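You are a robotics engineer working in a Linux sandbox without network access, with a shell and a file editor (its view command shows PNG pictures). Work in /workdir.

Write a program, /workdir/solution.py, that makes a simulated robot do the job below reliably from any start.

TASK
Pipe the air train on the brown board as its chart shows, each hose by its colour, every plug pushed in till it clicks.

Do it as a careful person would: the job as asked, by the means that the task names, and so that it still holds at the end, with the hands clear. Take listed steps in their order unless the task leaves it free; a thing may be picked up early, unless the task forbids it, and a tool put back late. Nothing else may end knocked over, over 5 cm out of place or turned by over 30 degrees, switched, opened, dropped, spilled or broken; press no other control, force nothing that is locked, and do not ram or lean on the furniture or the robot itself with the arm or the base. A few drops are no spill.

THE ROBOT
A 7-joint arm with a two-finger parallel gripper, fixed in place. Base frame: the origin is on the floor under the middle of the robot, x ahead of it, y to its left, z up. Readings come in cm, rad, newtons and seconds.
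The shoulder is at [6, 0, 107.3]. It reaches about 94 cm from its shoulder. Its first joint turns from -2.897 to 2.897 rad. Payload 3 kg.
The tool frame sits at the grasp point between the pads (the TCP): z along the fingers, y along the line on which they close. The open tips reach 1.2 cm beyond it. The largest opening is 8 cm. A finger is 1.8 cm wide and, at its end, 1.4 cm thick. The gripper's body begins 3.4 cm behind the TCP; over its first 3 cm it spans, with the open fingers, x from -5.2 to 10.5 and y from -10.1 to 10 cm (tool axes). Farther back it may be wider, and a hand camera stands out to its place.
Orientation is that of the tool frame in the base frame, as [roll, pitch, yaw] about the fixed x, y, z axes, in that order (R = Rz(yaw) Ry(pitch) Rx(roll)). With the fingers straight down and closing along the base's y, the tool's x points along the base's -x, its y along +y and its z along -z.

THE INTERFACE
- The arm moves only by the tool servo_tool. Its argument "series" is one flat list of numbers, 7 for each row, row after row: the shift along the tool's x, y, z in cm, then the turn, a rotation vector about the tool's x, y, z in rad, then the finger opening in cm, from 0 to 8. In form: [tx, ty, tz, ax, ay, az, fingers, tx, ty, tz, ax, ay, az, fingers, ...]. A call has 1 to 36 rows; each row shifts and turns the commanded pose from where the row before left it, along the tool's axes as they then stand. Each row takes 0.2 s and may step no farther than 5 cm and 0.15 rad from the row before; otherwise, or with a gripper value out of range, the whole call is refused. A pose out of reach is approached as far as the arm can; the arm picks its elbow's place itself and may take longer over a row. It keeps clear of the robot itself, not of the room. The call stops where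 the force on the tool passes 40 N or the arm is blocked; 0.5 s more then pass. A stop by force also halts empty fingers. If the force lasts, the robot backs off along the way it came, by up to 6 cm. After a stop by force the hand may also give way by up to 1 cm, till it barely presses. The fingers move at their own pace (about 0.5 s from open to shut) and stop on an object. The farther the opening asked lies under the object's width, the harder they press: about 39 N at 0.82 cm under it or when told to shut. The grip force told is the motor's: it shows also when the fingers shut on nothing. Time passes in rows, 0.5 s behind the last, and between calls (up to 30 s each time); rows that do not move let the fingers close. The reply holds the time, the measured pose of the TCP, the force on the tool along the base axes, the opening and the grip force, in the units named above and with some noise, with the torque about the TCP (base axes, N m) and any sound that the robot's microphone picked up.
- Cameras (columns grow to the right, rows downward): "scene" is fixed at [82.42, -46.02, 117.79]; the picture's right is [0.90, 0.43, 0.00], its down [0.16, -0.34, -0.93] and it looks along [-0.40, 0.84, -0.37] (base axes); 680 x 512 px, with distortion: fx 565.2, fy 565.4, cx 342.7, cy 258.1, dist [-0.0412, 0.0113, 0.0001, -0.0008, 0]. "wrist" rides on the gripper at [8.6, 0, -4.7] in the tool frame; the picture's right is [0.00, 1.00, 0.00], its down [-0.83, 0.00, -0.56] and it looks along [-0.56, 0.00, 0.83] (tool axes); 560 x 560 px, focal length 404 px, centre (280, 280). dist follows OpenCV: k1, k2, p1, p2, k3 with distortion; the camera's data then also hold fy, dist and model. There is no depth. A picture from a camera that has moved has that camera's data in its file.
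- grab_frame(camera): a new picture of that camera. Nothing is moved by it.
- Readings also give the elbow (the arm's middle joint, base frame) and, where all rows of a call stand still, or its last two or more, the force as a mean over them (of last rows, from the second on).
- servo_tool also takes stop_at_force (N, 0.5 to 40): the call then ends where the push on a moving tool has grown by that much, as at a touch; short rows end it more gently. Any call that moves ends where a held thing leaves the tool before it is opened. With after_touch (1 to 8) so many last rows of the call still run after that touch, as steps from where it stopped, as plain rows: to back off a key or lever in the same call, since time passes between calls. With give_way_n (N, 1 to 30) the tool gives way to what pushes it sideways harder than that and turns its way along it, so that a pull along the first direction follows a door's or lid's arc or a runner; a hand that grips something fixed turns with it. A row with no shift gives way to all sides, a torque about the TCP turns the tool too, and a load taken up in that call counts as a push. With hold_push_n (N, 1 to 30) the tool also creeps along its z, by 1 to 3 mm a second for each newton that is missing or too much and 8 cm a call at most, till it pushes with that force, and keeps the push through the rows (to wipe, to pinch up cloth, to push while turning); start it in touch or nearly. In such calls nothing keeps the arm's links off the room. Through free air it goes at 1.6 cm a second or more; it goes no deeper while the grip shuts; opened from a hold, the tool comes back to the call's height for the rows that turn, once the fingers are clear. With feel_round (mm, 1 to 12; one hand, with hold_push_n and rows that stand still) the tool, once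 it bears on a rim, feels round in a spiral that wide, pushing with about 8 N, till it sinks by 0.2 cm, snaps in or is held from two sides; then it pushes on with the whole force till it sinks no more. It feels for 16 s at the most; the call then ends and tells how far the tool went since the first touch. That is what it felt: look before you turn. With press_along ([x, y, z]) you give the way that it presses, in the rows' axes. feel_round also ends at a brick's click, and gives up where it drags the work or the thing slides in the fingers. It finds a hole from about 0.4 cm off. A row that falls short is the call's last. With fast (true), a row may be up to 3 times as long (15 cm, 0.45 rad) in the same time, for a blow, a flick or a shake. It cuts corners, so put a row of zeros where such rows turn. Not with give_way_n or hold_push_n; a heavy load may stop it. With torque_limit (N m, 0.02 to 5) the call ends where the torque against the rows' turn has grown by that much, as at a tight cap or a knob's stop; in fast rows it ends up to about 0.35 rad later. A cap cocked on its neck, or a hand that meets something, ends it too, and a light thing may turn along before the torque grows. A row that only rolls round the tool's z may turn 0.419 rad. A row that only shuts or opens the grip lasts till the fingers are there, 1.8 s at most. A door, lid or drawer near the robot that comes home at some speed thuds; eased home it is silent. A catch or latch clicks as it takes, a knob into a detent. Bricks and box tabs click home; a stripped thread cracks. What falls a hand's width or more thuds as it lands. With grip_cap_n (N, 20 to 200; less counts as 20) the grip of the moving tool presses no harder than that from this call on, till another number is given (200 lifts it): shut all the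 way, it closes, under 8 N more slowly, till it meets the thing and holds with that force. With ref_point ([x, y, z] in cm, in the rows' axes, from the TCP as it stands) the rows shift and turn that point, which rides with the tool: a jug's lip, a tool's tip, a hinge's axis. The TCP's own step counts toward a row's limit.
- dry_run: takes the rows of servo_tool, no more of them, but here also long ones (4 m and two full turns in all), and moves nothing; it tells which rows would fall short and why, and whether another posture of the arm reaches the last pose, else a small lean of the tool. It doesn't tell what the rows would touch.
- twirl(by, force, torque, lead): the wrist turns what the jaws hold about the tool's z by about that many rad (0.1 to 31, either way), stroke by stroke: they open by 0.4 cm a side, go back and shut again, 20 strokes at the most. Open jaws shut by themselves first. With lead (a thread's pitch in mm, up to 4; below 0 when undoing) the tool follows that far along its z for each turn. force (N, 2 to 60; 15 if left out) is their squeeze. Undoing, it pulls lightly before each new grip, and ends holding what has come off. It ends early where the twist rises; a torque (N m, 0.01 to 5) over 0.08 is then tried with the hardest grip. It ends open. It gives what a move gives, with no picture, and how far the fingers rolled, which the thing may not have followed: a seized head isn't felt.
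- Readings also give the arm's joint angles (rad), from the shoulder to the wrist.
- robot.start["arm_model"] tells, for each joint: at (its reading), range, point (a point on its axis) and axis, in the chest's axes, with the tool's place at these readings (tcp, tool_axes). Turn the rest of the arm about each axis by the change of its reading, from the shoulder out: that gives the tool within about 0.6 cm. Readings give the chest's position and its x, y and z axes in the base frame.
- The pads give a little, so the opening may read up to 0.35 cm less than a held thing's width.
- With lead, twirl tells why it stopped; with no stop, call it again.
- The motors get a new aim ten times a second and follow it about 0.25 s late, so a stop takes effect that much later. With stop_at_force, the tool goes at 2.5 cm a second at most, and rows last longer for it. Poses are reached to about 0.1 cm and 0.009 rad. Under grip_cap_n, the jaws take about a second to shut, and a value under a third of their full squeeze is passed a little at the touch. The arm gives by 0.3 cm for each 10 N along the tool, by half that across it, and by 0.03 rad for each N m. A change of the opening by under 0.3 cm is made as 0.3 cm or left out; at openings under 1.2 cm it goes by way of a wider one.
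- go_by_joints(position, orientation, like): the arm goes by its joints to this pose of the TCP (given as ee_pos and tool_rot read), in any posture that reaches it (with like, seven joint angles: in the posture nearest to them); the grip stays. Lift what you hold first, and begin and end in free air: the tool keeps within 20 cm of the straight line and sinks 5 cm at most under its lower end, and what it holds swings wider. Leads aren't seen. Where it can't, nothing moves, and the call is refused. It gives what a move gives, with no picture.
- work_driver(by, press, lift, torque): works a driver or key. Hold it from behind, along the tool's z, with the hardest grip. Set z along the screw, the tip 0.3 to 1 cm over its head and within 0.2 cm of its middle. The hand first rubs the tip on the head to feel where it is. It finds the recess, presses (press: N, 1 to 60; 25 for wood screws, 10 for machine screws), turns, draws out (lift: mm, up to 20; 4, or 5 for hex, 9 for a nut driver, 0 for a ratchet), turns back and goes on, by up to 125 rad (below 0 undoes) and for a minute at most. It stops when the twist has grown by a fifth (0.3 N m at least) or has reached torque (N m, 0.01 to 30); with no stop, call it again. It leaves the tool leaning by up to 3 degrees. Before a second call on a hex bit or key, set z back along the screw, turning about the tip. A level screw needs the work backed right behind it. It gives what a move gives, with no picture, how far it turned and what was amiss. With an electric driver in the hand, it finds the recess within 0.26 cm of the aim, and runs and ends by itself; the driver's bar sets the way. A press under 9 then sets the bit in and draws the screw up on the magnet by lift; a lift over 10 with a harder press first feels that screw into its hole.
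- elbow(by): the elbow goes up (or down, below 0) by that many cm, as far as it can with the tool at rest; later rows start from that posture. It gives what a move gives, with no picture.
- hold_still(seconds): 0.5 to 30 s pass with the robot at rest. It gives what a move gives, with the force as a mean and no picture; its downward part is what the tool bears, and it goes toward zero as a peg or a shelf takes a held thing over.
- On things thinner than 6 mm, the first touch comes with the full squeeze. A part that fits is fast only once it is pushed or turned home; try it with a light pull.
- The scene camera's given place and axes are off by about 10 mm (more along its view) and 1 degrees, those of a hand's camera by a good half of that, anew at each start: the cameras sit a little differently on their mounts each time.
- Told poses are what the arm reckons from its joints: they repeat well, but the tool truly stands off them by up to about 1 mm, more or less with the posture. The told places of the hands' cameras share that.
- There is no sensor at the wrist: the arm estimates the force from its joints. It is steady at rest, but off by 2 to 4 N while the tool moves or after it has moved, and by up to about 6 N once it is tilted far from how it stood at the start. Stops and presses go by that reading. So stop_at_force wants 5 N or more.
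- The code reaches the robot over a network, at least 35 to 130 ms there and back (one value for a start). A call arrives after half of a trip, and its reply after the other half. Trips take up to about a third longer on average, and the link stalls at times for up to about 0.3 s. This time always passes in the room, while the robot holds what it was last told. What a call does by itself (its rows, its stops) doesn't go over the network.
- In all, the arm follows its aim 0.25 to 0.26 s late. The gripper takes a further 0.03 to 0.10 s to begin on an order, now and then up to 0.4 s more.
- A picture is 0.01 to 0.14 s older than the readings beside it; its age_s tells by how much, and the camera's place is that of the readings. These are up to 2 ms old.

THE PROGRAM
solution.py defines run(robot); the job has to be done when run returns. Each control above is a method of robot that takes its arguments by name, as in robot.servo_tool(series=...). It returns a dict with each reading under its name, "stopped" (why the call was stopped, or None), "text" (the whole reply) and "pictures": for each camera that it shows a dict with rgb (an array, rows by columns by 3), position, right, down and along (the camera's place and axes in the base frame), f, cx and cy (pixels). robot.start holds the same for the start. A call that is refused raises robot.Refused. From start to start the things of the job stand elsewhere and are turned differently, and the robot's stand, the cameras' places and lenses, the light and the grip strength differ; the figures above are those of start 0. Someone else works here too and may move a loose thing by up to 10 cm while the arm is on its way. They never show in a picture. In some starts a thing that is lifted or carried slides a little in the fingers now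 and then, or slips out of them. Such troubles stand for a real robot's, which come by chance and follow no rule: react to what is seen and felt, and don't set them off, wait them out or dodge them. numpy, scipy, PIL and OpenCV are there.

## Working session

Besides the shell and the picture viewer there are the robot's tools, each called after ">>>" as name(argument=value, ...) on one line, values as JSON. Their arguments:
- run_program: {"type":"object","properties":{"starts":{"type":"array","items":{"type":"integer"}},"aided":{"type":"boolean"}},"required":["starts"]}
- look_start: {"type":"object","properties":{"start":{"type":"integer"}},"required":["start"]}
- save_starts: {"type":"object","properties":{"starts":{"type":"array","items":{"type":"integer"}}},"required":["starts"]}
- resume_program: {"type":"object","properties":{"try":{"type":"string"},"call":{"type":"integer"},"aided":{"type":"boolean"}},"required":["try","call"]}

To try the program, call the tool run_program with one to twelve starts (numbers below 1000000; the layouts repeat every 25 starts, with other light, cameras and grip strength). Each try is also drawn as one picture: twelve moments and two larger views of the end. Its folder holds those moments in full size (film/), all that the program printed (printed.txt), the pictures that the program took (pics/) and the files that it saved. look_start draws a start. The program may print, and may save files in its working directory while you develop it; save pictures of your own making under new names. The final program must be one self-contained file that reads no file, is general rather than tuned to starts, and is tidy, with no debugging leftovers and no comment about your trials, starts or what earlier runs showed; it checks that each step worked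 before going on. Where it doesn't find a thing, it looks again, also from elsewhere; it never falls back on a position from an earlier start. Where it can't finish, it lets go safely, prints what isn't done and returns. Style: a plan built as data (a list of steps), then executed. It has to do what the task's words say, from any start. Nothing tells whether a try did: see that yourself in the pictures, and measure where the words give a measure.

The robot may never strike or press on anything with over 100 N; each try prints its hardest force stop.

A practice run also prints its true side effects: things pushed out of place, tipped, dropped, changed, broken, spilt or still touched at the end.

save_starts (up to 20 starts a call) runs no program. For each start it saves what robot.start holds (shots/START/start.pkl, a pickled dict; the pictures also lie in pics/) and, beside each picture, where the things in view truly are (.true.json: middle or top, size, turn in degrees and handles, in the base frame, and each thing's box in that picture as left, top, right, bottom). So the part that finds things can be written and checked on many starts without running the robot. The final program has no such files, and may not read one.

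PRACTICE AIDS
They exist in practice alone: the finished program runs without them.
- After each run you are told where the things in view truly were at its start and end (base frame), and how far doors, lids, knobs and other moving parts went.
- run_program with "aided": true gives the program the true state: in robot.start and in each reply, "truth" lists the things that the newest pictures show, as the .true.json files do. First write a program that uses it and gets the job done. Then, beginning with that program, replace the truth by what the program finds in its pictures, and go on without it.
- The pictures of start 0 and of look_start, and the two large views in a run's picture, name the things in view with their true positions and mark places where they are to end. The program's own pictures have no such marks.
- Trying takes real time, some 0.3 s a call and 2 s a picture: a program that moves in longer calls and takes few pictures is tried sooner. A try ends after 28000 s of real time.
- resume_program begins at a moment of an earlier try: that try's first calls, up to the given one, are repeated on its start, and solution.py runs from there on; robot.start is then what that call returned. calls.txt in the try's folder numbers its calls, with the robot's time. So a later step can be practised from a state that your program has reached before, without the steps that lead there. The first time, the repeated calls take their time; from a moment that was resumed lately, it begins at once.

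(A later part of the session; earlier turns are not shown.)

```bash
cd /workdir; cut -c1-260 runs/018_start0/dbg.txt
```

```text
[  33 #31 v9] board [35.24 50.41 74.02] shoulder [ 14.94 -56.32  33.28] mount [ 0.21  0.18 -0.65]
[  62 #59 v17] survey {'red': [(True, 38), (True, 38)], 'yellow': [(True, 38), (True, 38)], 'green': [(True, 38), (True, 38)], 'blue': [(True, 38), (True, 38)], 'black': [(True, 38)]} {('blue', 'yellow'), ('green', 'yellow'), ('blue', 'green'), ('red', 'yellow
[  86 #68 v20] located yellow [17, 18, 19] (([21.3, -15.4, 0.8], [-0.96, -0.27, -0.04]), 38, -1) (([20.8, -10.6, 0.9], [-0.97, -0.25, -0.06]), 38, 1) err [0.2, 0.3]
[  86 #68 v20]  grasp [ 21.35 -15.39   0.83] way [ 0.01  0.11 -0.99] skew 0 slant 45 3.4 room 0.8 0s
[ 132 #99 v24]   into FOAM OUT yaw 50 side -1 depths [0.18 0.96 0.95 1.47] off [0.13 0.07]
[ 134 #100 v24] >> yellow plug clicked into FOAM OUT
[ 147 #112 v27] located yellow [24, 25, 26] (([25.8, -4.5, 6.2], [0.13, 0.22, -0.97]), 14, -1) err [0.1]
[ 147 #112 v27]  grasp [25.77 -4.47  6.23] way [-0.23  0.95  0.19] skew 0 slant 49 3.4 room 1.1 0s
[ 180 #137 v31]   into TRAP IN yaw 0 side 0 depths [0.37 1.4 ] off [-0.02  0.01]
[ 182 #138 v31] >> yellow plug clicked into TRAP IN
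[ 185 #141 v31]    refused go_by_joints it found no way there; nothing moved
[ 185 #142 v31]    refused go_by_joints it found no way there; nothing moved
[ 200 #156 v34] located red [31, 32, 33] (([13.4, -17.9, 0.7], [1.0, 0.1, -0.01]), 38, 1) (([13.7, -13.1, 0.7], [1.0, 0.07, 0.02]), 38, -1) err [0.1, 0.1]
[ 200 #156 v34]  grasp [ 13.35 -17.9    0.73] way [-0.01 -0.   -1.  ] skew 0 slant 45 3.4 room 1.1 0s
[ 233 #178 v36]    refused go_by_joints it found no way there; nothing moved
[ 233 #178 v36] >> pipe the red hose: a move was refused (it found no way there; nothing moved)
[ 265 #201 v39] located red [36, 37, 38] (([13.4, -17.9, 0.7], [0.99, 0.12, -0.02]), 38, 1) (([12.6, -9.9, 0.7], [0.94, 0.35, -0.02]), 38, -1) err [0.1, 0.1]
[ 265 #201 v39]  grasp [ 13.38 -17.89   0.72] way [-0.02 -0.   -1.  ] skew 0 slant 45 3.4 room 1.1 0s
[ 295 #222 v41]    refused go_by_joints it found no way there; nothing moved
[ 295 #222 v41] >> pipe the red hose: a move was refused (it found no way there; nothing moved)
[ 328 #245 v44] located red [41, 42, 43] (([13.5, -18.1, 0.7], [0.99, 0.11, -0.03]), 38, 1) (([12.6, -9.7, 0.7], [0.93, 0.37, -0.0]), 38, -1) err [0.1, 0.1]
[ 328 #245 v44]  grasp [ 13.46 -18.13   0.74] way [-0.03 -0.   -1.  ] skew 0 slant 45 3.4 room 1.1 0s
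[ 348 #260 v46]    refused go_by_joints it found no way there; nothing moved
[ 348 #260 v46] >> pipe the red hose: a move was refused (it found no way there; nothing moved)
[ 372 #279 v49] located red [46, 47, 48] (([13.4, -18.2, 0.8], [0.99, 0.14, -0.02]), 38, 1) (([12.6, -10.2, 0.7], [0.93, 0.36, -0.01]), 38, -1) err [0.1, 0.1]
[ 372 #279 v49]  grasp [ 13.43 -18.17   0.76] way [-0.02 -0.   -1.  ] skew 0 slant 45 3.4 room 1.1 0s
[ 393 #295 v51]    refused go_by_joints it found no way there; nothing moved
[ 393 #295 v51] >> pipe the red hose: a move was refused (it found no way there; nothing moved)
[ 418 #315 v54] located red [51, 52, 53] (([13.3, -18.0, 0.8], [0.98, 0.22, -0.03]), 38, 1) (([11.3, -9.8, 0.8], [0.89, 0.46, -0.01]), 38, -1) err [0.1, 0.2]
[ 418 #315 v54]  grasp [ 13.33 -18.04   0.79] way [-0.03 -0.01 -1.  ] skew 0 slant 45 3.4 room 1.2 0s
[ 432 #326 v56] >> pipe the red hose: the arm finds no clear way to its next pose
[ 463 #349 v59] located green [56, 57, 58] (([53.8, -6.2, 0.9], [0.26, -0.96, 0.12]), 38, -1) (([57.7, -5.0, 0.9], [0.77, -0.64, -0.05]), 29, 1) err [0.0, 0.1]
[ 463 #349 v59]  grasp [57.66 -5.04  0.9 ] way [-0.11 -0.05 -0.99] skew 0 slant 45 3.4 room 1.1 0s
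[ 492 #369 v62]    held [ 2.09 -0.05  2.49] change [ 0.47  0.02 -0.53] th 45.7 w 1.38
[ 531 #385 v63]   into TRAP OUT yaw 0 side 1 depths [0.   0.35 0.36 0.72 0.74 0.85 0.85 0.84 0.86 1.62] off [-0.   -0.32]
[ 533 #386 v63] >> green plug clicked into TRAP OUT
[ 546 #397 v66] located green [63, 64, 65] (([26.7, -3.7, 3.5], [-0.26, -0.08, -0.96]), 38, -1) err [0.1]
[ 546 #397 v66]  grasp [26.75 -3.71  3.51] way [ 0.08  0.99 -0.1 ] skew 0 slant 39 3.4 room 0.8 0s
[ 576 #422 v70]   into METER IN yaw 0 side 0 depths [0.48 1.42] off [-0.04 -0.03]
[ 578 #423 v70] >> green plug clicked into METER IN
[ 598 #440 v73] located blue [70, 71, 72] (([56.4, 0.1, 0.8], [0.07, -1.0, -0.01]), 38, -1) (([44.1, 4.0, 0.7], [-0.47, -0.88, 0.02]), 38, 1) err [0.2, 0.2]
[ 598 #440 v73]  MOVE arc -2 [56.38  0.41  0.78] z [-0.    0.01 -1.  ] by [ -3. -12.   0.] turn 0 top 5 1s
[ 611 #450 v74]    ! servo_tool [] stopped in row 8: the force on the tool changed by as much as was asked; the commanded pose now lies on the ro [0.5, 0.4, 1.1] w 1.38
[ 628 #464 v77] located blue [74, 75, 76] (([53.1, -11.8, 0.8], [-0.41, -0.91, -0.01]), 38, -1) (([43.2, 1.3, 0.9], [-0.96, -0.28, -0.06]), 38, 1) err [0.2, 0.2]
[ 628 #464 v77]  grasp [ 53.11 -11.84   0.85] way [ 0.    0.01 -1.  ] skew 0 slant 45 3.4 room 1.2 0s
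[ 668 #493 v81]   into DRYER OUT yaw 50 side -1 depths [0.47 0.97 1.42] off [ 0.06 -0.03]
[ 670 #494 v81] >> blue plug clicked into DRYER OUT
[ 684 #505 v84] located blue [81, 82, 83] (([7.5, -3.5, 5.4], [0.19, 0.2, -0.96]), 38, 1) err [0.1]
[ 684 #505 v84]  grasp [ 7.45 -3.55  5.36] way [-0.04  0.98  0.2 ] skew 0 slant 53 3.4 room 0.6 0s
[ 697 #515 v86]    held [ 0.66 -0.11  3.67] change [-0.7  -0.13  0.53] th 57.0 w 1.33
[ 724 #534 v88]   into FLOW IN yaw 0 side 0 depths [0.12 0.92 0.91 0.95 1.17 1.78] off [0.08 0.18]
[ 726 #535 v88] >> blue plug clicked into FLOW IN
[ 740 #548 v91] located black [88, 89, 90] (([-22.7, -9.9, 0.8], [0.07, -1.0, 0.02]), 38, 1) err [0.1]
[ 740 #548 v91]  grasp [-22.72  -9.87   0.78] way [ 0.   -0.02 -1.  ] skew 0 slant 45 3.4 room 1.0 0s
[ 788 #580 v95]   into DRYER IN yaw 0 side 0 depths [0.05 0.84 0.84 0.89 0.94 1.44] off [-0.03  0.23]
[ 790 #581 v95] >> black plug clicked into DRYER IN
[ 791 #583 v95]    refused go_by_joints it found no way there; nothing moved
[ 801 #591 v96]    refused go_by_joints it found no way there; nothing moved
[ 801 #592 v96]    refused go_by_joints it found no way there; nothing moved
[ 801 #593 v96]    refused go_by_joints it found no way there; nothing moved
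[ 802 #595 v96]    refused go_by_joints it found no way there; nothing moved
[ 808 #600 v97]    refused go_by_joints it found no way there; nothing moved
[ 808 #601 v97]    refused go_by_joints it found no way there; nothing moved
[ 808 #602 v97]    refused go_by_joints it found no way there; nothing moved
[ 808 #603 v97]    refused go_by_joints it found no way there; nothing moved
[ 817 #610 v97]    refused go_by_joints it found no way there; nothing moved
[ 821 #615 v98]    refused go_by_joints it found no way there; nothing moved
[ 822 #617 v98]    refused go_by_joints it found no way there; nothing moved
[ 822 #618 v98]    refused go_by_joints it found no way there; nothing moved
[ 823 #620 v98]    refused go_by_joints it found no way there; nothing moved
[ 844 #635 v101] located red [98, 99, 100] (([13.4, -18.0, 0.7], [0.97, 0.24, 0.0]), 38, 1) (([11.7, -10.5, 0.6], [0.91, 0.42, 0.01]), 38, -1) err [0.0, 0.1]
[ 844 #635 v101]  grasp [ 13.41 -18.02   0.69] way [ 0.  0. -1.] skew 0 slant 45 3.4 room 1.1 0s
[ 860 #647 v103] >> check the red hose: the arm finds no clear way to its next pose
[ 885 #667 v106] located red [103, 104, 105] (([13.4, -17.9, 0.7], [0.96, 0.26, -0.0]), 38, 1) (([11.6, -10.5, 0.7], [0.89, 0.45, -0.0]), 38, -1) err [0.1, 0.0]
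[ 885 #667 v106]  grasp [ 13.43 -17.92   0.65] way [-0. -0. -1.] skew 0 slant 45 3.4 room 1.1 0s
[ 900 #678 v108] >> check the red hose: the arm finds no clear way to its next pose
[ 925 #698 v111] located red [108, 109, 110] (([13.4, -17.9, 0.6], [0.96, 0.26, 0.0]), 38, 1) (([11.5, -10.3, 0.6], [0.89, 0.47, 0.0]), 38, -1) err [0.1, 0.1]
[ 925 #698 v111]  grasp [ 13.4  -17.94   0.63] way [ 0.  0. -1.] skew 0 slant 45 3.4 room 1.1 0s
[ 940 #709 v113] >> check the red hose: the arm finds no clear way to its next pose
[ 970 #732 v116]    refused go_by_joints it found no way there; nothing moved
[ 984 #745 v119]    refused go_by_joints it found no way there; nothing moved
[1002 #760 v120]    refused go_by_joints it found no way there; nothing moved
[1002 #761 v120]    refused go_by_joints it found no way there; nothing moved
[1002 #762 v120]    refused go_by_joints it found no way there; nothing moved
[1021 #778 v122] >> not done: red in FLOW OUT, red in FOAM IN
```

```bash
cd /workdir && cut -c1-260 runs/018_start2/dbg.txt
```

```text
[  33 #31 v9] board [42.31 43.49 74.22] shoulder [  5.09 -56.42  33.08] mount [-0.32  0.52 -0.27]
[  63 #59 v17] survey {'red': [(True, 38), (True, 38)], 'yellow': [(True, 38), (True, 38)], 'green': [(True, 38), (True, 38)], 'blue': [(True, 38)], 'black': [(True, 38)]} {('red', 'yellow'), ('green', 'yellow'), ('blue', 'yellow'), ('blue', 'green')}
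[  87 #69 v20] located yellow [17, 18, 19] (([14.6, -17.0, 0.7], [-0.93, -0.36, -0.03]), 38, -1) (([13.6, -12.2, 0.8], [-0.93, -0.35, -0.04]), 38, 1) err [0.2, 0.3]
[  87 #69 v20]  grasp [ 14.61 -16.96   0.74] way [-0.01  0.11 -0.99] skew 0 slant 45 3.4 room 1.1 0s
[ 134 #100 v24]   into FOAM OUT yaw 50 side -1 depths [0.49 1.04 1.74] off [ 0.05 -0.35]
[ 136 #101 v24] >> yellow plug clicked into FOAM OUT
[ 151 #114 v27] located yellow [24, 25, 26] (([25.0, -3.7, 5.7], [0.15, 0.2, -0.97]), 38, 1) err [0.1]
[ 151 #114 v27]  grasp [25.05 -3.65  5.71] way [-0.03  0.98  0.2 ] skew 0 slant 53 3.4 room 0.9 0s
[ 175 #131 v29]    held [ 1.17 -0.02  3.08] change [-0.14 -0.11 -0.11] th 52.9 w 1.33
[ 182 #138 v30]    held [1.77 0.05 3.53] change [0.6  0.07 0.45] th 52.9 w 1.33
[ 212 #148 v31]   into TRAP IN yaw 0 side 0 depths [0.17 1.04 1.06 1.7 ] off [ 0.02 -0.79]
[ 214 #149 v31] >> yellow plug clicked into TRAP IN
[ 227 #161 v34] located red [31, 32, 33] (([6.9, -11.4, 0.6], [1.0, 0.01, -0.05]), 38, -1) (([6.0, -16.1, 0.6], [1.0, -0.01, -0.02]), 38, 1) err [0.2, 0.2]
[ 227 #161 v34]  grasp [  5.99 -16.13   0.64] way [-0.02  0.   -1.  ] skew 0 slant 45 3.4 room 1.1 0s
[ 274 #193 v38]   into FLOW OUT yaw -50 side 1 depths [0.49 1.44] off [-0.02 -0.1 ]
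[ 276 #194 v38] >> red plug clicked into FLOW OUT
[ 322 #228 v47] located red [44, 45, 46] (None, 51, 1) err [] truth [[8.1, -3.5, 3.5], [3.9, -0.1, 10.4]]
[ 322 #228 v47] >> pipe the red hose: the hand can't bring the red hose to a better place
[ 390 #273 v59] located red [56, 57, 58] (None, 53, 1) err [] truth [[8.1, -3.5, 3.5], [3.9, -0.1, 10.4]]
[ 390 #273 v59] >> pipe the red hose: the hand can't bring the red hose to a better place
[ 448 #310 v68] located red [65, 66, 67] (None, 52, 1) err [] truth [[8.1, -3.5, 3.5], [3.9, -0.1, 10.4]]
[ 448 #310 v68] >> pipe the red hose: the hand can't bring the red hose to a better place
[ 468 #324 v71] located red [68, 69, 70] (([8.1, -3.3, 3.5], [-0.14, 0.18, -0.97]), 38, -1) err [0.2]
[ 468 #324 v71]  MOVE arc 3 [ 8.93 -4.12  8.65] z [0.02 0.99 0.1 ] by [-1.13 -2.88 -0.55] turn 0 top 11 0s
[ 488 #337 v72] >> pipe the red hose: the arm finds no clear way to its next pose
[ 542 #381 v81] located red [78, 79, 80] (None, 51, 1) err [] truth [[8.0, -3.5, 3.5], [3.9, -0.1, 10.4]]
[ 542 #381 v81] >> pipe the red hose: the hand can't bring the red hose to a better place
[ 558 #391 v84] located green [81, 82, 83] (([51.1, -13.0, 0.8], [0.4, -0.92, -0.01]), 38, -1) (([46.4, -14.2, 0.8], [0.4, -0.92, -0.01]), 38, 1) err [0.3, 0.4] truth [[51.0, -13.1, 0.5], [46.4, -14.4, 0.5]]
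[ 558 #391 v84]  grasp [ 51.09 -13.03   0.82] way [-0.    0.01 -1.  ] skew 0 slant 45 3.4 room 1.2 0s
[ 622 #423 v88]   into METER IN yaw 50 side -1 depths [0.07 0.06 0.82 0.82 0.94 1.   1.56] off [ 0.07 -0.1 ]
[ 624 #424 v88] >> green plug clicked into METER IN
[ 638 #437 v91] located green [88, 89, 90] (([35.2, -3.9, 10.1], [-0.0, 0.04, -1.0]), 38, -1) err [0.2]
[ 638 #437 v91]  grasp [35.18 -3.9  10.1 ] way [0.   1.   0.04] skew 0 slant 45 3.4 room 1.2 0s
[ 669 #461 v95]   into TRAP OUT yaw 0 side 0 depths [0.46 1.44] off [0.03 0.  ]
[ 671 #462 v95] >> green plug clicked into TRAP OUT
[ 690 #478 v98] located blue [95, 96, 97] (([49.3, -3.4, 0.7], [-0.36, -0.93, 0.01]), 38, -1) (([45.2, -0.8, 0.7], [-0.35, -0.93, 0.02]), 38, 1) err [0.3, 0.3]
[ 690 #478 v98]  MOVE arc -2 [49.45 -3.07  0.74] z [ 0.01  0.74 -0.67] by [ -6.  -10.5  -0. ] turn -48 top 6 1s
[ 736 #513 v102] located blue [99, 100, 101] (([40.1, -8.0, 0.8], [-0.86, -0.5, -0.03]), 38, 1) (([43.3, -13.7, 0.6], [-0.77, -0.64, 0.01]), 38, -1) err [0.3, 0.2]
[ 736 #513 v102]  grasp [ 43.27 -13.73   0.64] way [-0.01 -0.01 -1.  ] skew 0 slant 45 3.4 room 0.3 0s
[ 777 #542 v106]   into DRYER OUT yaw 50 side -1 depths [0.46 1.06 1.49] off [-0.04 -0.14]
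[ 779 #543 v106] >> blue plug clicked into DRYER OUT
[ 795 #557 v109] located blue [106, 107, 108] (([8.3, -4.1, 5.5], [0.14, 0.22, -0.97]), 38, 1) err [0.1]
[ 795 #557 v109]  grasp [ 8.29 -4.12  5.52] way [-0.37  0.92  0.16] skew 0 slant 49 3.4 room 0.5 1s
[ 838 #585 v113]   into FLOW IN yaw 0 side 0 depths [-0.04  0.98  0.96  1.1   1.93] off [ 0.01 -0.45]
[ 840 #586 v113] >> blue plug clicked into FLOW IN
[ 856 #600 v116] located black [113, 114, 115] (([-30.0, -8.0, 0.8], [0.02, -1.0, 0.02]), 38, 1) err [0.3]
[ 856 #600 v116]  grasp [-30.05  -8.     0.78] way [ 0.   -0.02 -1.  ] skew 0 slant 45 3.4 room 1.1 0s
[ 874 #614 v118]    refused go_by_joints it found no way there; nothing moved
[ 874 #614 v118] >> pipe the black hose: a move was refused (it found no way there; nothing moved)
[ 874 #615 v118]    refused go_by_joints it found no way there; nothing moved
[ 874 #616 v118]    refused go_by_joints it found no way there; nothing moved
[ 874 #617 v118]    ! servo_tool ['heard: thud']  [0.8, 0.6, 0.0] w 2.59
[ 888 #628 v121] located black [118, 119, 120] (([-28.0, -11.1, 0.7], [0.21, -0.98, 0.02]), 38, 1) err [0.2]
[ 888 #628 v121]  grasp [-27.96 -11.1    0.72] way [ 0.   -0.02 -1.  ] skew 0 slant 45 3.4 room 1.0 0s
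[ 906 #642 v123]    refused go_by_joints it found no way there; nothing moved
[ 906 #642 v123] >> pipe the black hose: a move was refused (it found no way there; nothing moved)
[ 932 #661 v126] located black [123, 124, 125] (([-28.0, -11.0, 0.7], [0.22, -0.97, 0.01]), 38, 1) err [0.3]
[ 932 #661 v126]  grasp [-28.04 -11.03   0.74] way [ 0.   -0.01 -1.  ] skew 0 slant 45 3.4 room 1.1 0s
[ 953 #676 v128]    refused go_by_joints it found no way there; nothing moved
[ 953 #676 v128] >> pipe the black hose: a move was refused (it found no way there; nothing moved)
[ 976 #694 v131] located black [128, 129, 130] (([-28.1, -11.1, 0.7], [0.23, -0.97, 0.01]), 38, 1) err [0.3]
[ 976 #694 v131]  grasp [-28.13 -11.05   0.74] way [ 0.   -0.01 -1.  ] skew 0 slant 45 3.4 room 1.1 0s
[ 995 #709 v133]    refused go_by_joints it found no way there; nothing moved
[ 995 #709 v133] >> pipe the black hose: a move was refused (it found no way there; nothing moved)
[1018 #727 v136] located black [133, 134, 135] (([-28.2, -11.0, 0.7], [0.22, -0.97, 0.01]), 38, 1) err [0.2]
[1018 #727 v136]  grasp [-28.16 -10.99   0.67] way [ 0.   -0.01 -1.  ] skew 0 slant 45 3.4 room 1.1 0s
[1037 #742 v138]    refused go_by_joints it found no way there; nothing moved
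[1037 #742 v138] >> pipe the black hose: a move was refused (it found no way there; nothing moved)
[1053 #753 v138]    refused go_by_joints it found no way there; nothing moved
[1053 #754 v138]    refused go_by_joints it found no way there; nothing moved
[1054 #756 v138]    refused go_by_joints it found no way there; nothing moved
[1054 #757 v138]    refused go_by_joints it found no way there; nothing moved
[1094 #787 v144] located red [141, 142, 143] (([6.6, -4.5, 8.3], [-0.19, -0.32, -0.93]), 38, -1) err [0.3]
[1094 #787 v144]  grasp [ 6.61 -4.54  8.26] way [-0.07  0.95 -0.32] skew 0 slant 45 3.4 room 0.9 0s
[1129 #813 v148]   into FOAM IN yaw 0 side 0 depths [0.45 0.97 1.3  1.81] off [-0.    0.16]
[1131 #814 v148] >> red plug clicked into FOAM IN
[1138 #821 v149]    refused go_by_joints it found no way there; nothing moved
[1138 #822 v149]    refused go_by_joints it found no way there; nothing moved
[1138 #823 v149]    refused go_by_joints it found no way there; nothing moved
[1139 #825 v149]    refused go_by_joints it found no way there; nothing moved
[1144 #830 v150]    refused go_by_joints it found no way there; nothing moved
[1144 #831 v150]    refused go_by_joints it found no way there; nothing moved
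[1144 #832 v150]    refused go_by_joints it found no way there; nothing moved
[1144 #833 v150]    refused go_by_joints it found no way there; nothing moved
[1154 #840 v150]    refused go_by_joints it found no way there; nothing moved
[1206 #884 v160] located black [157, 158, 159] (([-28.2, -11.0, 0.8], [0.23, -0.97, 0.01]), 38, 1) err [0.3]
[1206 #884 v160]  grasp [-28.21 -11.01   0.76] way [ 0.   -0.01 -1.  ] skew 0 slant 45 3.4 room 1.1 0s
[1226 #899 v162]    refused go_by_joints it found no way there; nothing moved
[1226 #899 v162] >> check the black hose: a move was refused (it found no way there; nothing moved)
[1250 #917 v165] located black [162, 163, 164] (([-28.2, -11.0, 0.8], [0.21, -0.98, 0.01]), 38, 1) err [0.3]
[1250 #917 v165]  grasp [-28.25 -10.97   0.78] way [ 0.   -0.01 -1.  ] skew 0 slant 45 3.4 room 1.1 0s
[1269 #932 v167]    refused go_by_joints it found no way there; nothing moved
[1269 #932 v167] >> check the black hose: a move was refused (it found no way there; nothing moved)
[1292 #950 v170] located black [167, 168, 169] (([-28.3, -10.9, 0.7], [0.21, -0.98, 0.01]), 38, 1) err [0.2]
[1292 #950 v170]  grasp [-28.29 -10.92   0.72] way [ 0.   -0.01 -1.  ] skew 0 slant 45 3.4 room 1.1 0s
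[1312 #965 v172]    refused go_by_joints it found no way there; nothing moved
[1312 #965 v172] >> check the black hose: a move was refused (it found no way there; nothing moved)
[1328 #976 v172]    refused go_by_joints it found no way there; nothing moved
[1328 #976 v172] >> draw the hand clear: a move was refused (it found no way there; nothing moved)
[1328 #977 v172]    refused go_by_joints it found no way there; nothing moved
[1333 #980 v172] >> not done: black in DRYER IN
```

```bash
cd /workdir && cut -c1-260 runs/018_start3/dbg.txt
```

```text
[  33 #30 v9] board [28.11 64.54 73.95] shoulder [ 29.95 -61.29  33.36] mount [-0.08 -0.51  0.93]
[  64 #58 v17] survey {'red': [(True, 38), (True, 38)], 'yellow': [(True, 38), (True, 38)], 'green': [(True, 38), (True, 38)], 'blue': [(True, 38), (True, 38)], 'black': [(True, 38)]} {('green', 'yellow'), ('blue', 'yellow'), ('red', 'yellow'), ('green', 'blue
[  89 #67 v20] located yellow [17, 18, 19] (([20.9, -16.3, 0.8], [-1.0, 0.02, -0.04]), 38, -1) (([21.7, -11.5, 0.8], [-1.0, 0.02, -0.02]), 38, 1) err [0.2, 0.1]
[  89 #67 v20]  grasp [ 20.88 -16.25   0.84] way [ 0.04 -0.   -1.  ] skew 0 slant 45 3.4 room 1.2 0s
[ 111 #82 v22]    refused go_by_joints it found no way there; nothing moved
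[ 111 #82 v22] >> pipe the yellow hose: a move was refused (it found no way there; nothing moved)
[ 111 #83 v22]    refused go_by_joints it found no way there; nothing moved
[ 111 #84 v22]    refused go_by_joints it found no way there; nothing moved
[ 111 #85 v22]    refused go_by_joints it found no way there; nothing moved
[ 111 #86 v22]    refused go_by_joints it found no way there; nothing moved
[ 127 #99 v25] located yellow [22, 23, 24] (([23.9, -14.1, 0.9], [-0.95, -0.24, -0.21]), 38, 1) (([24.3, -11.9, 0.9], [-1.0, -0.06, -0.05]), 38, 1) err [0.1, 0.2]
[ 127 #99 v25]  MOVE arc 21 [ 42.34 -10.17   4.34] z [-0.66 -0.16 -0.74] by [-1.49 -6.06  0.  ] turn -12 top 31 1s
[ 169 #127 v29] located yellow [26, 27, 28] (([22.9, -14.5, 0.8], [-1.0, 0.09, -0.04]), 38, 1) (([22.4, -12.7, 1.1], [-0.95, 0.21, -0.24]), 38, 1) err [0.2, 0.2]
[ 169 #127 v29]  MOVE arc 20 [ 40.71 -16.12   4.56] z [-0.6   0.07 -0.8 ] by [17.76 15.03 -2.88] turn 93 top 36 1s
[ 194 #142 v30]    ! servo_tool [] stopped in row 6: the force on the tool changed by as much as was asked; the commanded pose now lies on the ro [0.0, -2.0, 4.2] w 0.52
[ 219 #160 v33] located yellow [30, 31, 32] (([56.8, -17.2, 0.9], [-0.1, -1.0, -0.0]), 18, -1) (([58.2, -9.4, 0.8], [-0.08, 0.99, -0.09]), 35, 1) err [0.2, 8.0] truth [[58.3, -19.6, 0.7], [56.7, -17.2, 0.7]]
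[ 219 #160 v33]  grasp [58.24 -9.36  0.84] way [ 0.01 -0.09 -1.  ] skew 0 slant 45 2.4 room 1.3 0s
[ 237 #169 v34] >> pipe the yellow hose: the fingers closed to 0.81 cm
[ 260 #188 v37] located yellow [34, 35, 36] (([56.9, -17.4, 0.8], [-0.06, -1.0, -0.02]), 19, -1) (([58.5, -19.6, 0.8], [0.04, -1.0, 0.0]), 20, 1) err [0.1, 0.1]
[ 260 #188 v37]  grasp [ 56.95 -17.35   0.83] way [ 0.11  0.01 -0.99] skew -8 slant 44 3.4 room 1.1 0s
[ 332 #216 v41] >> pipe the yellow hose: the pin doesn't find the hole of FOAM OUT
[ 348 #224 v41]   into FOAM OUT yaw 50 side -1 depths [-0.    0.04  0.04  0.06  0.05 10.02] off [  2.77 -33.96]
[ 362 #236 v44] located yellow [41, 42, 43] (([57.2, -17.5, 0.9], [0.14, -0.99, 0.01]), 18, -1) (([68.6, -12.1, 0.6], [0.81, -0.11, -0.57]), 22, 1) err [0.1, 0.2]
[ 362 #236 v44]  grasp [ 57.22 -17.46   0.86] way [ 0.   -0.01 -1.  ] skew 0 slant 45 3.4 room 1.2 0s
[ 413 #267 v48]   into FOAM OUT yaw 50 side -1 depths [-0.01  0.69  0.69  0.69  0.75  1.    1.39] off [0.01 0.29]
[ 415 #268 v48] >> yellow plug clicked into FOAM OUT
[ 464 #303 v57] located yellow [54, 55, 56] (([32.9, 2.8, 9.9], [0.09, 0.19, -0.98]), 30, 1) err [0.1]
[ 464 #303 v57]  MOVE arc 6 [32.16  1.3  17.96] z [-0.02  0.99  0.14] by [-6.56 -8.3  -6.86] turn 0 top 23 0s
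[ 488 #317 v58] >> pipe the yellow hose: the fingers closed to 0.00 cm
[ 546 #361 v67] located yellow [64, 65, 66] (([32.7, 2.3, 10.4], [0.27, 0.17, -0.95]), 30, 1) err [0.4] truth [[32.7, 2.5, 10.1], [29.5, 0.0, 12.1]]
[ 546 #361 v67]  MOVE arc 6 [31.61  0.43 18.34] z [-0.02  0.98  0.18] by [-6.01 -7.43 -7.24] turn 0 top 23 0s
[ 570 #374 v68] >> pipe the yellow hose: the fingers closed to 0.00 cm
[ 591 #391 v71] located red [68, 69, 70] (([7.4, -15.8, 0.7], [0.98, 0.18, 0.01]), 38, 1) (([7.3, -10.9, 0.7], [0.98, 0.18, 0.01]), 38, -1) err [0.1, 0.1]
[ 591 #391 v71]  grasp [  7.37 -15.76   0.67] way [ 0.01  0.   -1.  ] skew 0 slant 45 3.4 room 1.1 0s
[ 607 #402 v73] >> pipe the red hose: the arm finds no clear way to its next pose
[ 634 #423 v76] located red [73, 74, 75] (([6.6, -9.5, 0.7], [0.94, 0.33, -0.0]), 38, -1) (([7.3, -15.7, 0.7], [0.98, 0.22, 0.02]), 38, 1) err [0.1, 0.0]
[ 634 #423 v76]  grasp [  7.35 -15.7    0.69] way [ 0.02  0.   -1.  ] skew 0 slant 45 3.4 room 1.0 0s
[ 649 #433 v78] >> pipe the red hose: the arm finds no clear way to its next pose
[ 676 #454 v81] located red [78, 79, 80] (([6.9, -9.2, 0.6], [0.95, 0.31, 0.0]), 38, -1) (([7.5, -15.7, 0.5], [0.98, 0.19, 0.05]), 38, 1) err [0.1, 0.2]
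[ 676 #454 v81]  grasp [  7.45 -15.66   0.54] way [ 0.05  0.01 -1.  ] skew 0 slant 45 3.4 room 0.8 0s
[ 691 #464 v83] >> pipe the red hose: the arm finds no clear way to its next pose
[ 717 #485 v86] located red [83, 84, 85] (([7.1, -9.3, 0.7], [0.95, 0.3, 0.01]), 38, -1) (([7.6, -15.7, 0.6], [0.98, 0.2, 0.03]), 38, 1) err [0.1, 0.1]
[ 717 #485 v86]  grasp [  7.56 -15.72   0.64] way [ 0.03  0.01 -1.  ] skew 0 slant 45 3.4 room 0.9 0s
[ 731 #494 v88]    held [ 1.75 -0.14  3.  ] change [ 0.01 -0.21  0.01] th 45.1 w 1.42
[ 732 #495 v88] >> pipe the red hose: the arm finds no clear way to its next pose
[ 757 #515 v91] located red [88, 89, 90] (([7.1, -9.2, 0.7], [0.95, 0.3, 0.03]), 38, -1) (([7.7, -15.7, 0.6], [0.98, 0.19, 0.04]), 38, 1) err [0.0, 0.1]
[ 757 #515 v91]  grasp [  7.73 -15.74   0.57] way [ 0.04  0.01 -1.  ] skew 0 slant 45 3.4 room 0.8 0s
[ 771 #524 v93]    held [ 1.77 -0.14  3.  ] change [ 0.03 -0.21  0.03] th 44.8 w 1.42
[ 772 #525 v93] >> pipe the red hose: the arm finds no clear way to its next pose
[ 807 #550 v96] located blue [93, 94, 95] (([50.3, -2.1, 0.9], [0.29, -0.96, -0.02]), 38, -1) (([45.5, -2.7, 0.9], [0.29, -0.96, -0.02]), 38, 1) err [0.2, 0.2]
[ 807 #550 v96]  MOVE arc 2 [49.    2.21  0.32] z [-0.25  0.34 -0.91] by [ 9. -3. -0.] turn 48 top 6 1s
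[ 826 #561 v97]    ! servo_tool [] stopped in row 8: the force on the tool changed by as much as was asked; the commanded pose now lies on the ro [0.9, -1.2, 3.0] w 0.52
[ 845 #574 v100] located blue [97, 98, 99] (([50.7, -13.8, 0.9], [0.43, -0.9, -0.06]), 38, 1) (([61.9, -3.3, 0.8], [0.92, -0.39, -0.08]), 38, -1) err [0.2, 0.1]
[ 845 #574 v100]  grasp [61.86 -3.32  0.84] way [-0.08  0.03 -1.  ] skew 0 slant 45 3.4 room 1.3 0s
[ 861 #584 v102] >> pipe the blue hose: the arm finds no clear way to its next pose
[ 887 #604 v105] located blue [102, 103, 104] (([55.4, -8.9, 1.0], [0.66, -0.75, -0.05]), 38, 1) (([61.4, -3.6, 1.0], [0.86, -0.5, -0.1]), 38, -1) err [0.2, 0.2]
[ 887 #604 v105]  grasp [61.36 -3.6   0.96] way [-0.09  0.05 -0.99] skew 0 slant 45 3.4 room 1.4 0s
[ 903 #614 v107] >> pipe the blue hose: the arm finds no clear way to its next pose
[ 927 #633 v110] located blue [107, 108, 109] (([51.1, -8.4, 0.9], [0.34, -0.94, 0.01]), 38, 1) (([60.8, -4.1, 0.9], [0.7, -0.71, -0.08]), 38, -1) err [0.2, 0.1]
[ 927 #633 v110]  grasp [60.82 -4.09  0.86] way [-0.13 -0.02 -0.99] skew 0 slant 45 3.4 room 1.1 0s
[ 943 #643 v112] >> pipe the blue hose: the arm finds no clear way to its next pose
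[ 966 #662 v115] located blue [112, 113, 114] (([51.4, -8.2, 0.9], [0.29, -0.96, 0.0]), 38, 1) (([60.6, -4.2, 0.9], [0.66, -0.75, -0.06]), 38, -1) err [0.2, 0.1]
[ 966 #662 v115]  grasp [60.56 -4.25  0.88] way [-0.12 -0.02 -0.99] skew 0 slant 45 3.4 room 1.1 0s
[ 982 #672 v117] >> pipe the blue hose: the arm finds no clear way to its next pose
[1007 #691 v120] located blue [117, 118, 119] (([51.5, -7.9, 0.8], [0.28, -0.96, 0.01]), 38, 1) (([60.4, -4.2, 0.8], [0.63, -0.77, -0.06]), 38, -1) err [0.1, 0.1]
[1007 #691 v120]  grasp [60.41 -4.23  0.78] way [-0.12 -0.02 -0.99] skew 0 slant 45 3.4 room 1.1 0s
[1023 #702 v122] >> pipe the blue hose: the arm finds no clear way to its next pose
[1050 #722 v125] located green [122, 123, 124] (([52.9, -12.0, 0.8], [-0.08, -1.0, -0.01]), 38, 1) (([58.9, -12.6, 0.8], [0.01, -1.0, -0.0]), 38, -1) err [0.2, 0.2]
[1050 #722 v125]  grasp [ 52.92 -12.     0.8 ] way [ 0.    0.01 -1.  ] skew 0 slant 45 3.4 room 1.2 0s
[1067 #733 v127] >> pipe the green hose: the arm finds no clear way to its next pose
[1094 #755 v130] located green [127, 128, 129] (([59.7, -12.2, 0.9], [0.13, -0.99, -0.07]), 38, -1) (([53.0, -11.9, 0.8], [-0.02, -1.0, -0.01]), 38, 1) err [0.1, 0.1]
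[1094 #755 v130]  grasp [ 59.69 -12.21   0.89] way [-0.01  0.07 -1.  ] skew 0 slant 45 3.4 room 1.3 0s
[1130 #781 v134]   into METER IN yaw 50 side -1 depths [0.36 1.33] off [-0.02  0.07]
[1132 #782 v134] >> green plug clicked into METER IN
[1147 #794 v137] located green [134, 135, 136] (([31.3, -3.3, 4.8], [0.16, 0.21, -0.97]), 38, 1) err [0.2]
[1147 #794 v137]  MOVE arc 3 [30.33 -4.25  9.9 ] z [-0.02  1.    0.09] by [ 1.97 -2.75 -1.8 ] turn 0 top 12 0s
[1200 #833 v141] located green [138, 139, 140] (([32.1, -6.0, 3.4], [0.17, 0.1, -0.98]), 38, 1) err [0.2]
[1200 #833 v141]  grasp [32.06 -5.97  3.36] way [-0.12  0.99  0.08] skew 0 slant 53 3.4 room 0.9 0s
[1219 #845 v142] >> pipe the green hose: the fingers closed to 0.00 cm
[1234 #858 v145] located green [142, 143, 144] (([31.4, -3.5, 3.7], [0.16, 0.21, -0.96]), 38, 1) err [0.2]
[1234 #858 v145]  MOVE arc 4 [30.2  -4.62  9.77] z [-0.04  0.99  0.13] by [ 2.1  -2.38 -0.67] turn 0 top 12 0s
[1281 #891 v149] located green [146, 147, 148] (([31.6, -4.0, 3.6], [0.17, 0.18, -0.97]), 38, 1) err [0.1]
[1281 #891 v149]  MOVE arc 7 [29.59 -5.45 12.44] z [-0.06  0.98  0.18] by [ 2.71 -1.55 -0.34] turn -0 top 14 0s
[1324 #924 v153] located green [150, 151, 152] (([31.6, -4.1, 3.6], [0.17, 0.18, -0.97]), 38, 1) err [0.2]
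[1324 #924 v153]  MOVE arc 10 [28.51 -6.32 15.37] z [-0.12  0.93  0.34] by [ 3.79 -0.68 -0.27] turn 0 top 17 0s
[1336 #932 v153]    refused go_by_joints it found no way there; nothing moved
[1336 #932 v153] >> pipe the green hose: the arm can't get to the hose
[1361 #951 v156] located green [153, 154, 155] (([31.6, -4.1, 3.6], [0.17, 0.19, -0.97]), 38, 1) err [0.2]
[1361 #951 v156]  MOVE arc 3 [30.54 -4.97  8.68] z [-0.02  1.    0.08] by [ 1.76 -2.03 -0.58] turn -0 top 11 0s
[1409 #985 v160] located green [157, 158, 159] (([31.9, -6.0, 3.3], [0.18, 0.09, -0.98]), 38, 1) err [0.2]
[1409 #985 v160]  grasp [31.9  -5.97  3.28] way [-0.12  0.99  0.07] skew 0 slant 53 3.4 room 1.0 0s
[1441 #1010 v164]    held [ 1.52 -0.12  3.39] change [0.23 0.   0.23] th 53.1 w 1.45
[1454 #1017 v164]   into TRAP OUT yaw 0 side 0 depths [0.56 1.06 1.42 1.99] off [ 0.03 -0.  ]
[1456 #1018 v164] >> green plug clicked into TRAP OUT
[1474 #1032 v167] located black [164, 165, 166] (([-22.3, -13.6, 0.8], [0.05, -1.0, 0.01]), 38, 1) err [0.1]
[1474 #1032 v167]  grasp [-22.28 -13.55   0.76] way [-0.1  -0.01 -0.99] skew 16 slant 37 3.4 room 1.1 0s
[1491 #1042 v169]    held [ 2.11 -0.04  3.34] change [ 0.27 -0.04  0.25] th 39.0 w 1.39
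[1516 #1060 v171]   into DRYER IN yaw 0 side 0 depths [0.65 1.35] off [-0.06  0.13]
[1518 #1061 v171] >> black plug clicked into DRYER IN
[1533 #1074 v174] located yellow [171, 172, 173] (([33.3, 2.4, 10.1], [-0.05, -1.0, -0.08]), 38, -1) err [0.5] truth [[33.3, 2.8, 9.8], [29.6, 0.1, 12.2]]
[1533 #1074 v174] >> check the yellow hose: the hand can't bring the yellow hose to a better place
[1582 #1108 v183] located yellow [180, 181, 182] (([33.4, 2.8, 9.9], [0.2, 0.11, -0.97]), 38, -1) err [0.1]
[1582 #1108 v183]  MOVE arc 11 [31.2   1.54 22.88] z [-0.05  0.99  0.15] by [-5.6  -8.54 -6.78] turn 0 top 28 1s
[1598 #1117 v183]    refused go_by_joints it found no way there; nothing moved
[1598 #1117 v183] >> check the yellow hose: the arm can't get to the hose
[1623 #1135 v186] located yellow [183, 184, 185] (([33.3, 2.9, 9.9], [0.19, 0.18, -0.97]), 10, 1) err [0.1]
[1623 #1135 v186]  MOVE arc 6 [32.18  1.66 17.96] z [ 0.11  0.73 -0.68] by [-6.58 -8.66 -6.86] turn 0 top 23 1s
[1644 #1145 v187] >> check the yellow hose: the fingers closed to 0.00 cm
[1662 #1160 v190] located red [187, 188, 189] (([7.2, -9.3, 0.7], [0.95, 0.33, 0.01]), 38, -1) (([7.8, -15.8, 0.6], [0.98, 0.21, 0.03]), 38, 1) err [0.1, 0.1]
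[1662 #1160 v190]  grasp [  7.84 -15.77   0.61] way [ 0.03  0.01 -1.  ] skew 0 slant 45 3.4 room 0.9 0s
[1694 #1182 v192]    refused go_by_joints it found no way there; nothing moved
[1694 #1182 v192] >> check the red hose: a move was refused (it found no way there; nothing moved)
[1727 #1206 v195] located red [192, 193, 194] (([7.0, -10.0, 0.8], [0.95, 0.33, 0.0]), 38, -1) (([7.9, -15.7, 0.7], [0.97, 0.25, 0.01]), 38, 1) err [0.1, 0.0]
[1727 #1206 v195]  grasp [  7.9  -15.68   0.7 ] way [ 0.01  0.   -1.  ] skew 0 slant 45 3.4 room 1.1 0s
[1758 #1228 v197]    refused go_by_joints it found no way there; nothing moved
[1758 #1228 v197] >> check the red hose: a move was refused (it found no way there; nothing moved)
[1792 #1252 v200] located red [197, 198, 199] (([6.9, -10.3, 0.8], [0.94, 0.34, 0.01]), 38, -1) (([7.9, -15.6, 0.7], [0.95, 0.3, 0.02]), 38, 1) err [0.1, 0.1]
[1792 #1252 v200]  grasp [  7.86 -15.58   0.67] way [ 0.02  0.01 -1.  ] skew 0 slant 45 3.4 room 1.0 0s
[1822 #1274 v202]    refused go_by_joints it found no way there; nothing moved
[1822 #1274 v202] >> check the red hose: a move was refused (it found no way there; nothing moved)
[1863 #1303 v205] located blue [202, 203, 204] (([51.8, -7.2, 0.8], [0.13, -0.99, -0.01]), 38, 1) (([60.3, -5.2, 0.8], [0.39, -0.92, 0.02]), 38, -1) err [0.1, 0.1]
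[1863 #1303 v205]  grasp [60.29 -5.21  0.77] way [ 0.01 -0.02 -1.  ] skew 0 slant 45 3.4 room 1.0 0s
[1877 #1313 v207] >> check the blue hose: the arm finds no clear way to its next pose
[1906 #1335 v210] located blue [207, 208, 209] (([53.8, -6.4, 0.8], [0.21, -0.98, -0.01]), 38, 1) (([60.3, -5.2, 0.8], [0.34, -0.94, 0.01]), 38, -1) err [0.1, 0.1]
[1906 #1335 v210]  grasp [60.33 -5.23  0.75] way [ 0.   -0.01 -1.  ] skew 0 slant 45 3.4 room 1.1 0s
[1922 #1346 v212] >> check the blue hose: the arm finds no clear way to its next pose
[1951 #1368 v215] located blue [212, 213, 214] (([60.3, -5.3, 0.8], [0.28, -0.96, 0.0]), 38, -1) (([54.4, -6.0, 0.9], [0.21, -0.98, -0.02]), 38, 1) err [0.1, 0.2]
[1951 #1368 v215]  grasp [60.26 -5.27  0.8 ] way [ 0. -0. -1.] skew 0 slant 45 3.4 room 1.2 0s
[1966 #1379 v217] >> check the blue hose: the arm finds no clear way to its next pose
[2019 #1420 v223] >> not done: red in FLOW OUT, red in FOAM IN, yellow in TRAP IN, blue in DRYER OUT, blue in FLOW IN
```

```bash
cd /workdir && sed -n 136,143p runs/018_start0/calls.txt | cut -c1-420; echo; sed -n 174,180p runs/018_start0/calls.txt | cut -c1-420; ls runs/018_start0
```

```text
136 178.2 s servo_tool
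137 179.9 s servo_tool
138 181.8 s servo_tool
139 183.0 s servo_tool
140 184.7 s go_by_joints
141 186.3 s go_by_joints
142 187.6 s go_by_joints
143 188.8 s go_by_joints

174 231.1 s go_by_joints
175 232.7 s go_by_joints
176 235.3 s go_by_joints
177 238.1 s go_by_joints
178 239.8 s go_by_joints
179 241.3 s go_by_joints
180 242.6 s go_by_joints
calls.txt
dbg.txt
film
film.png
log.pkl
pics
printed.txt
solution.py
```

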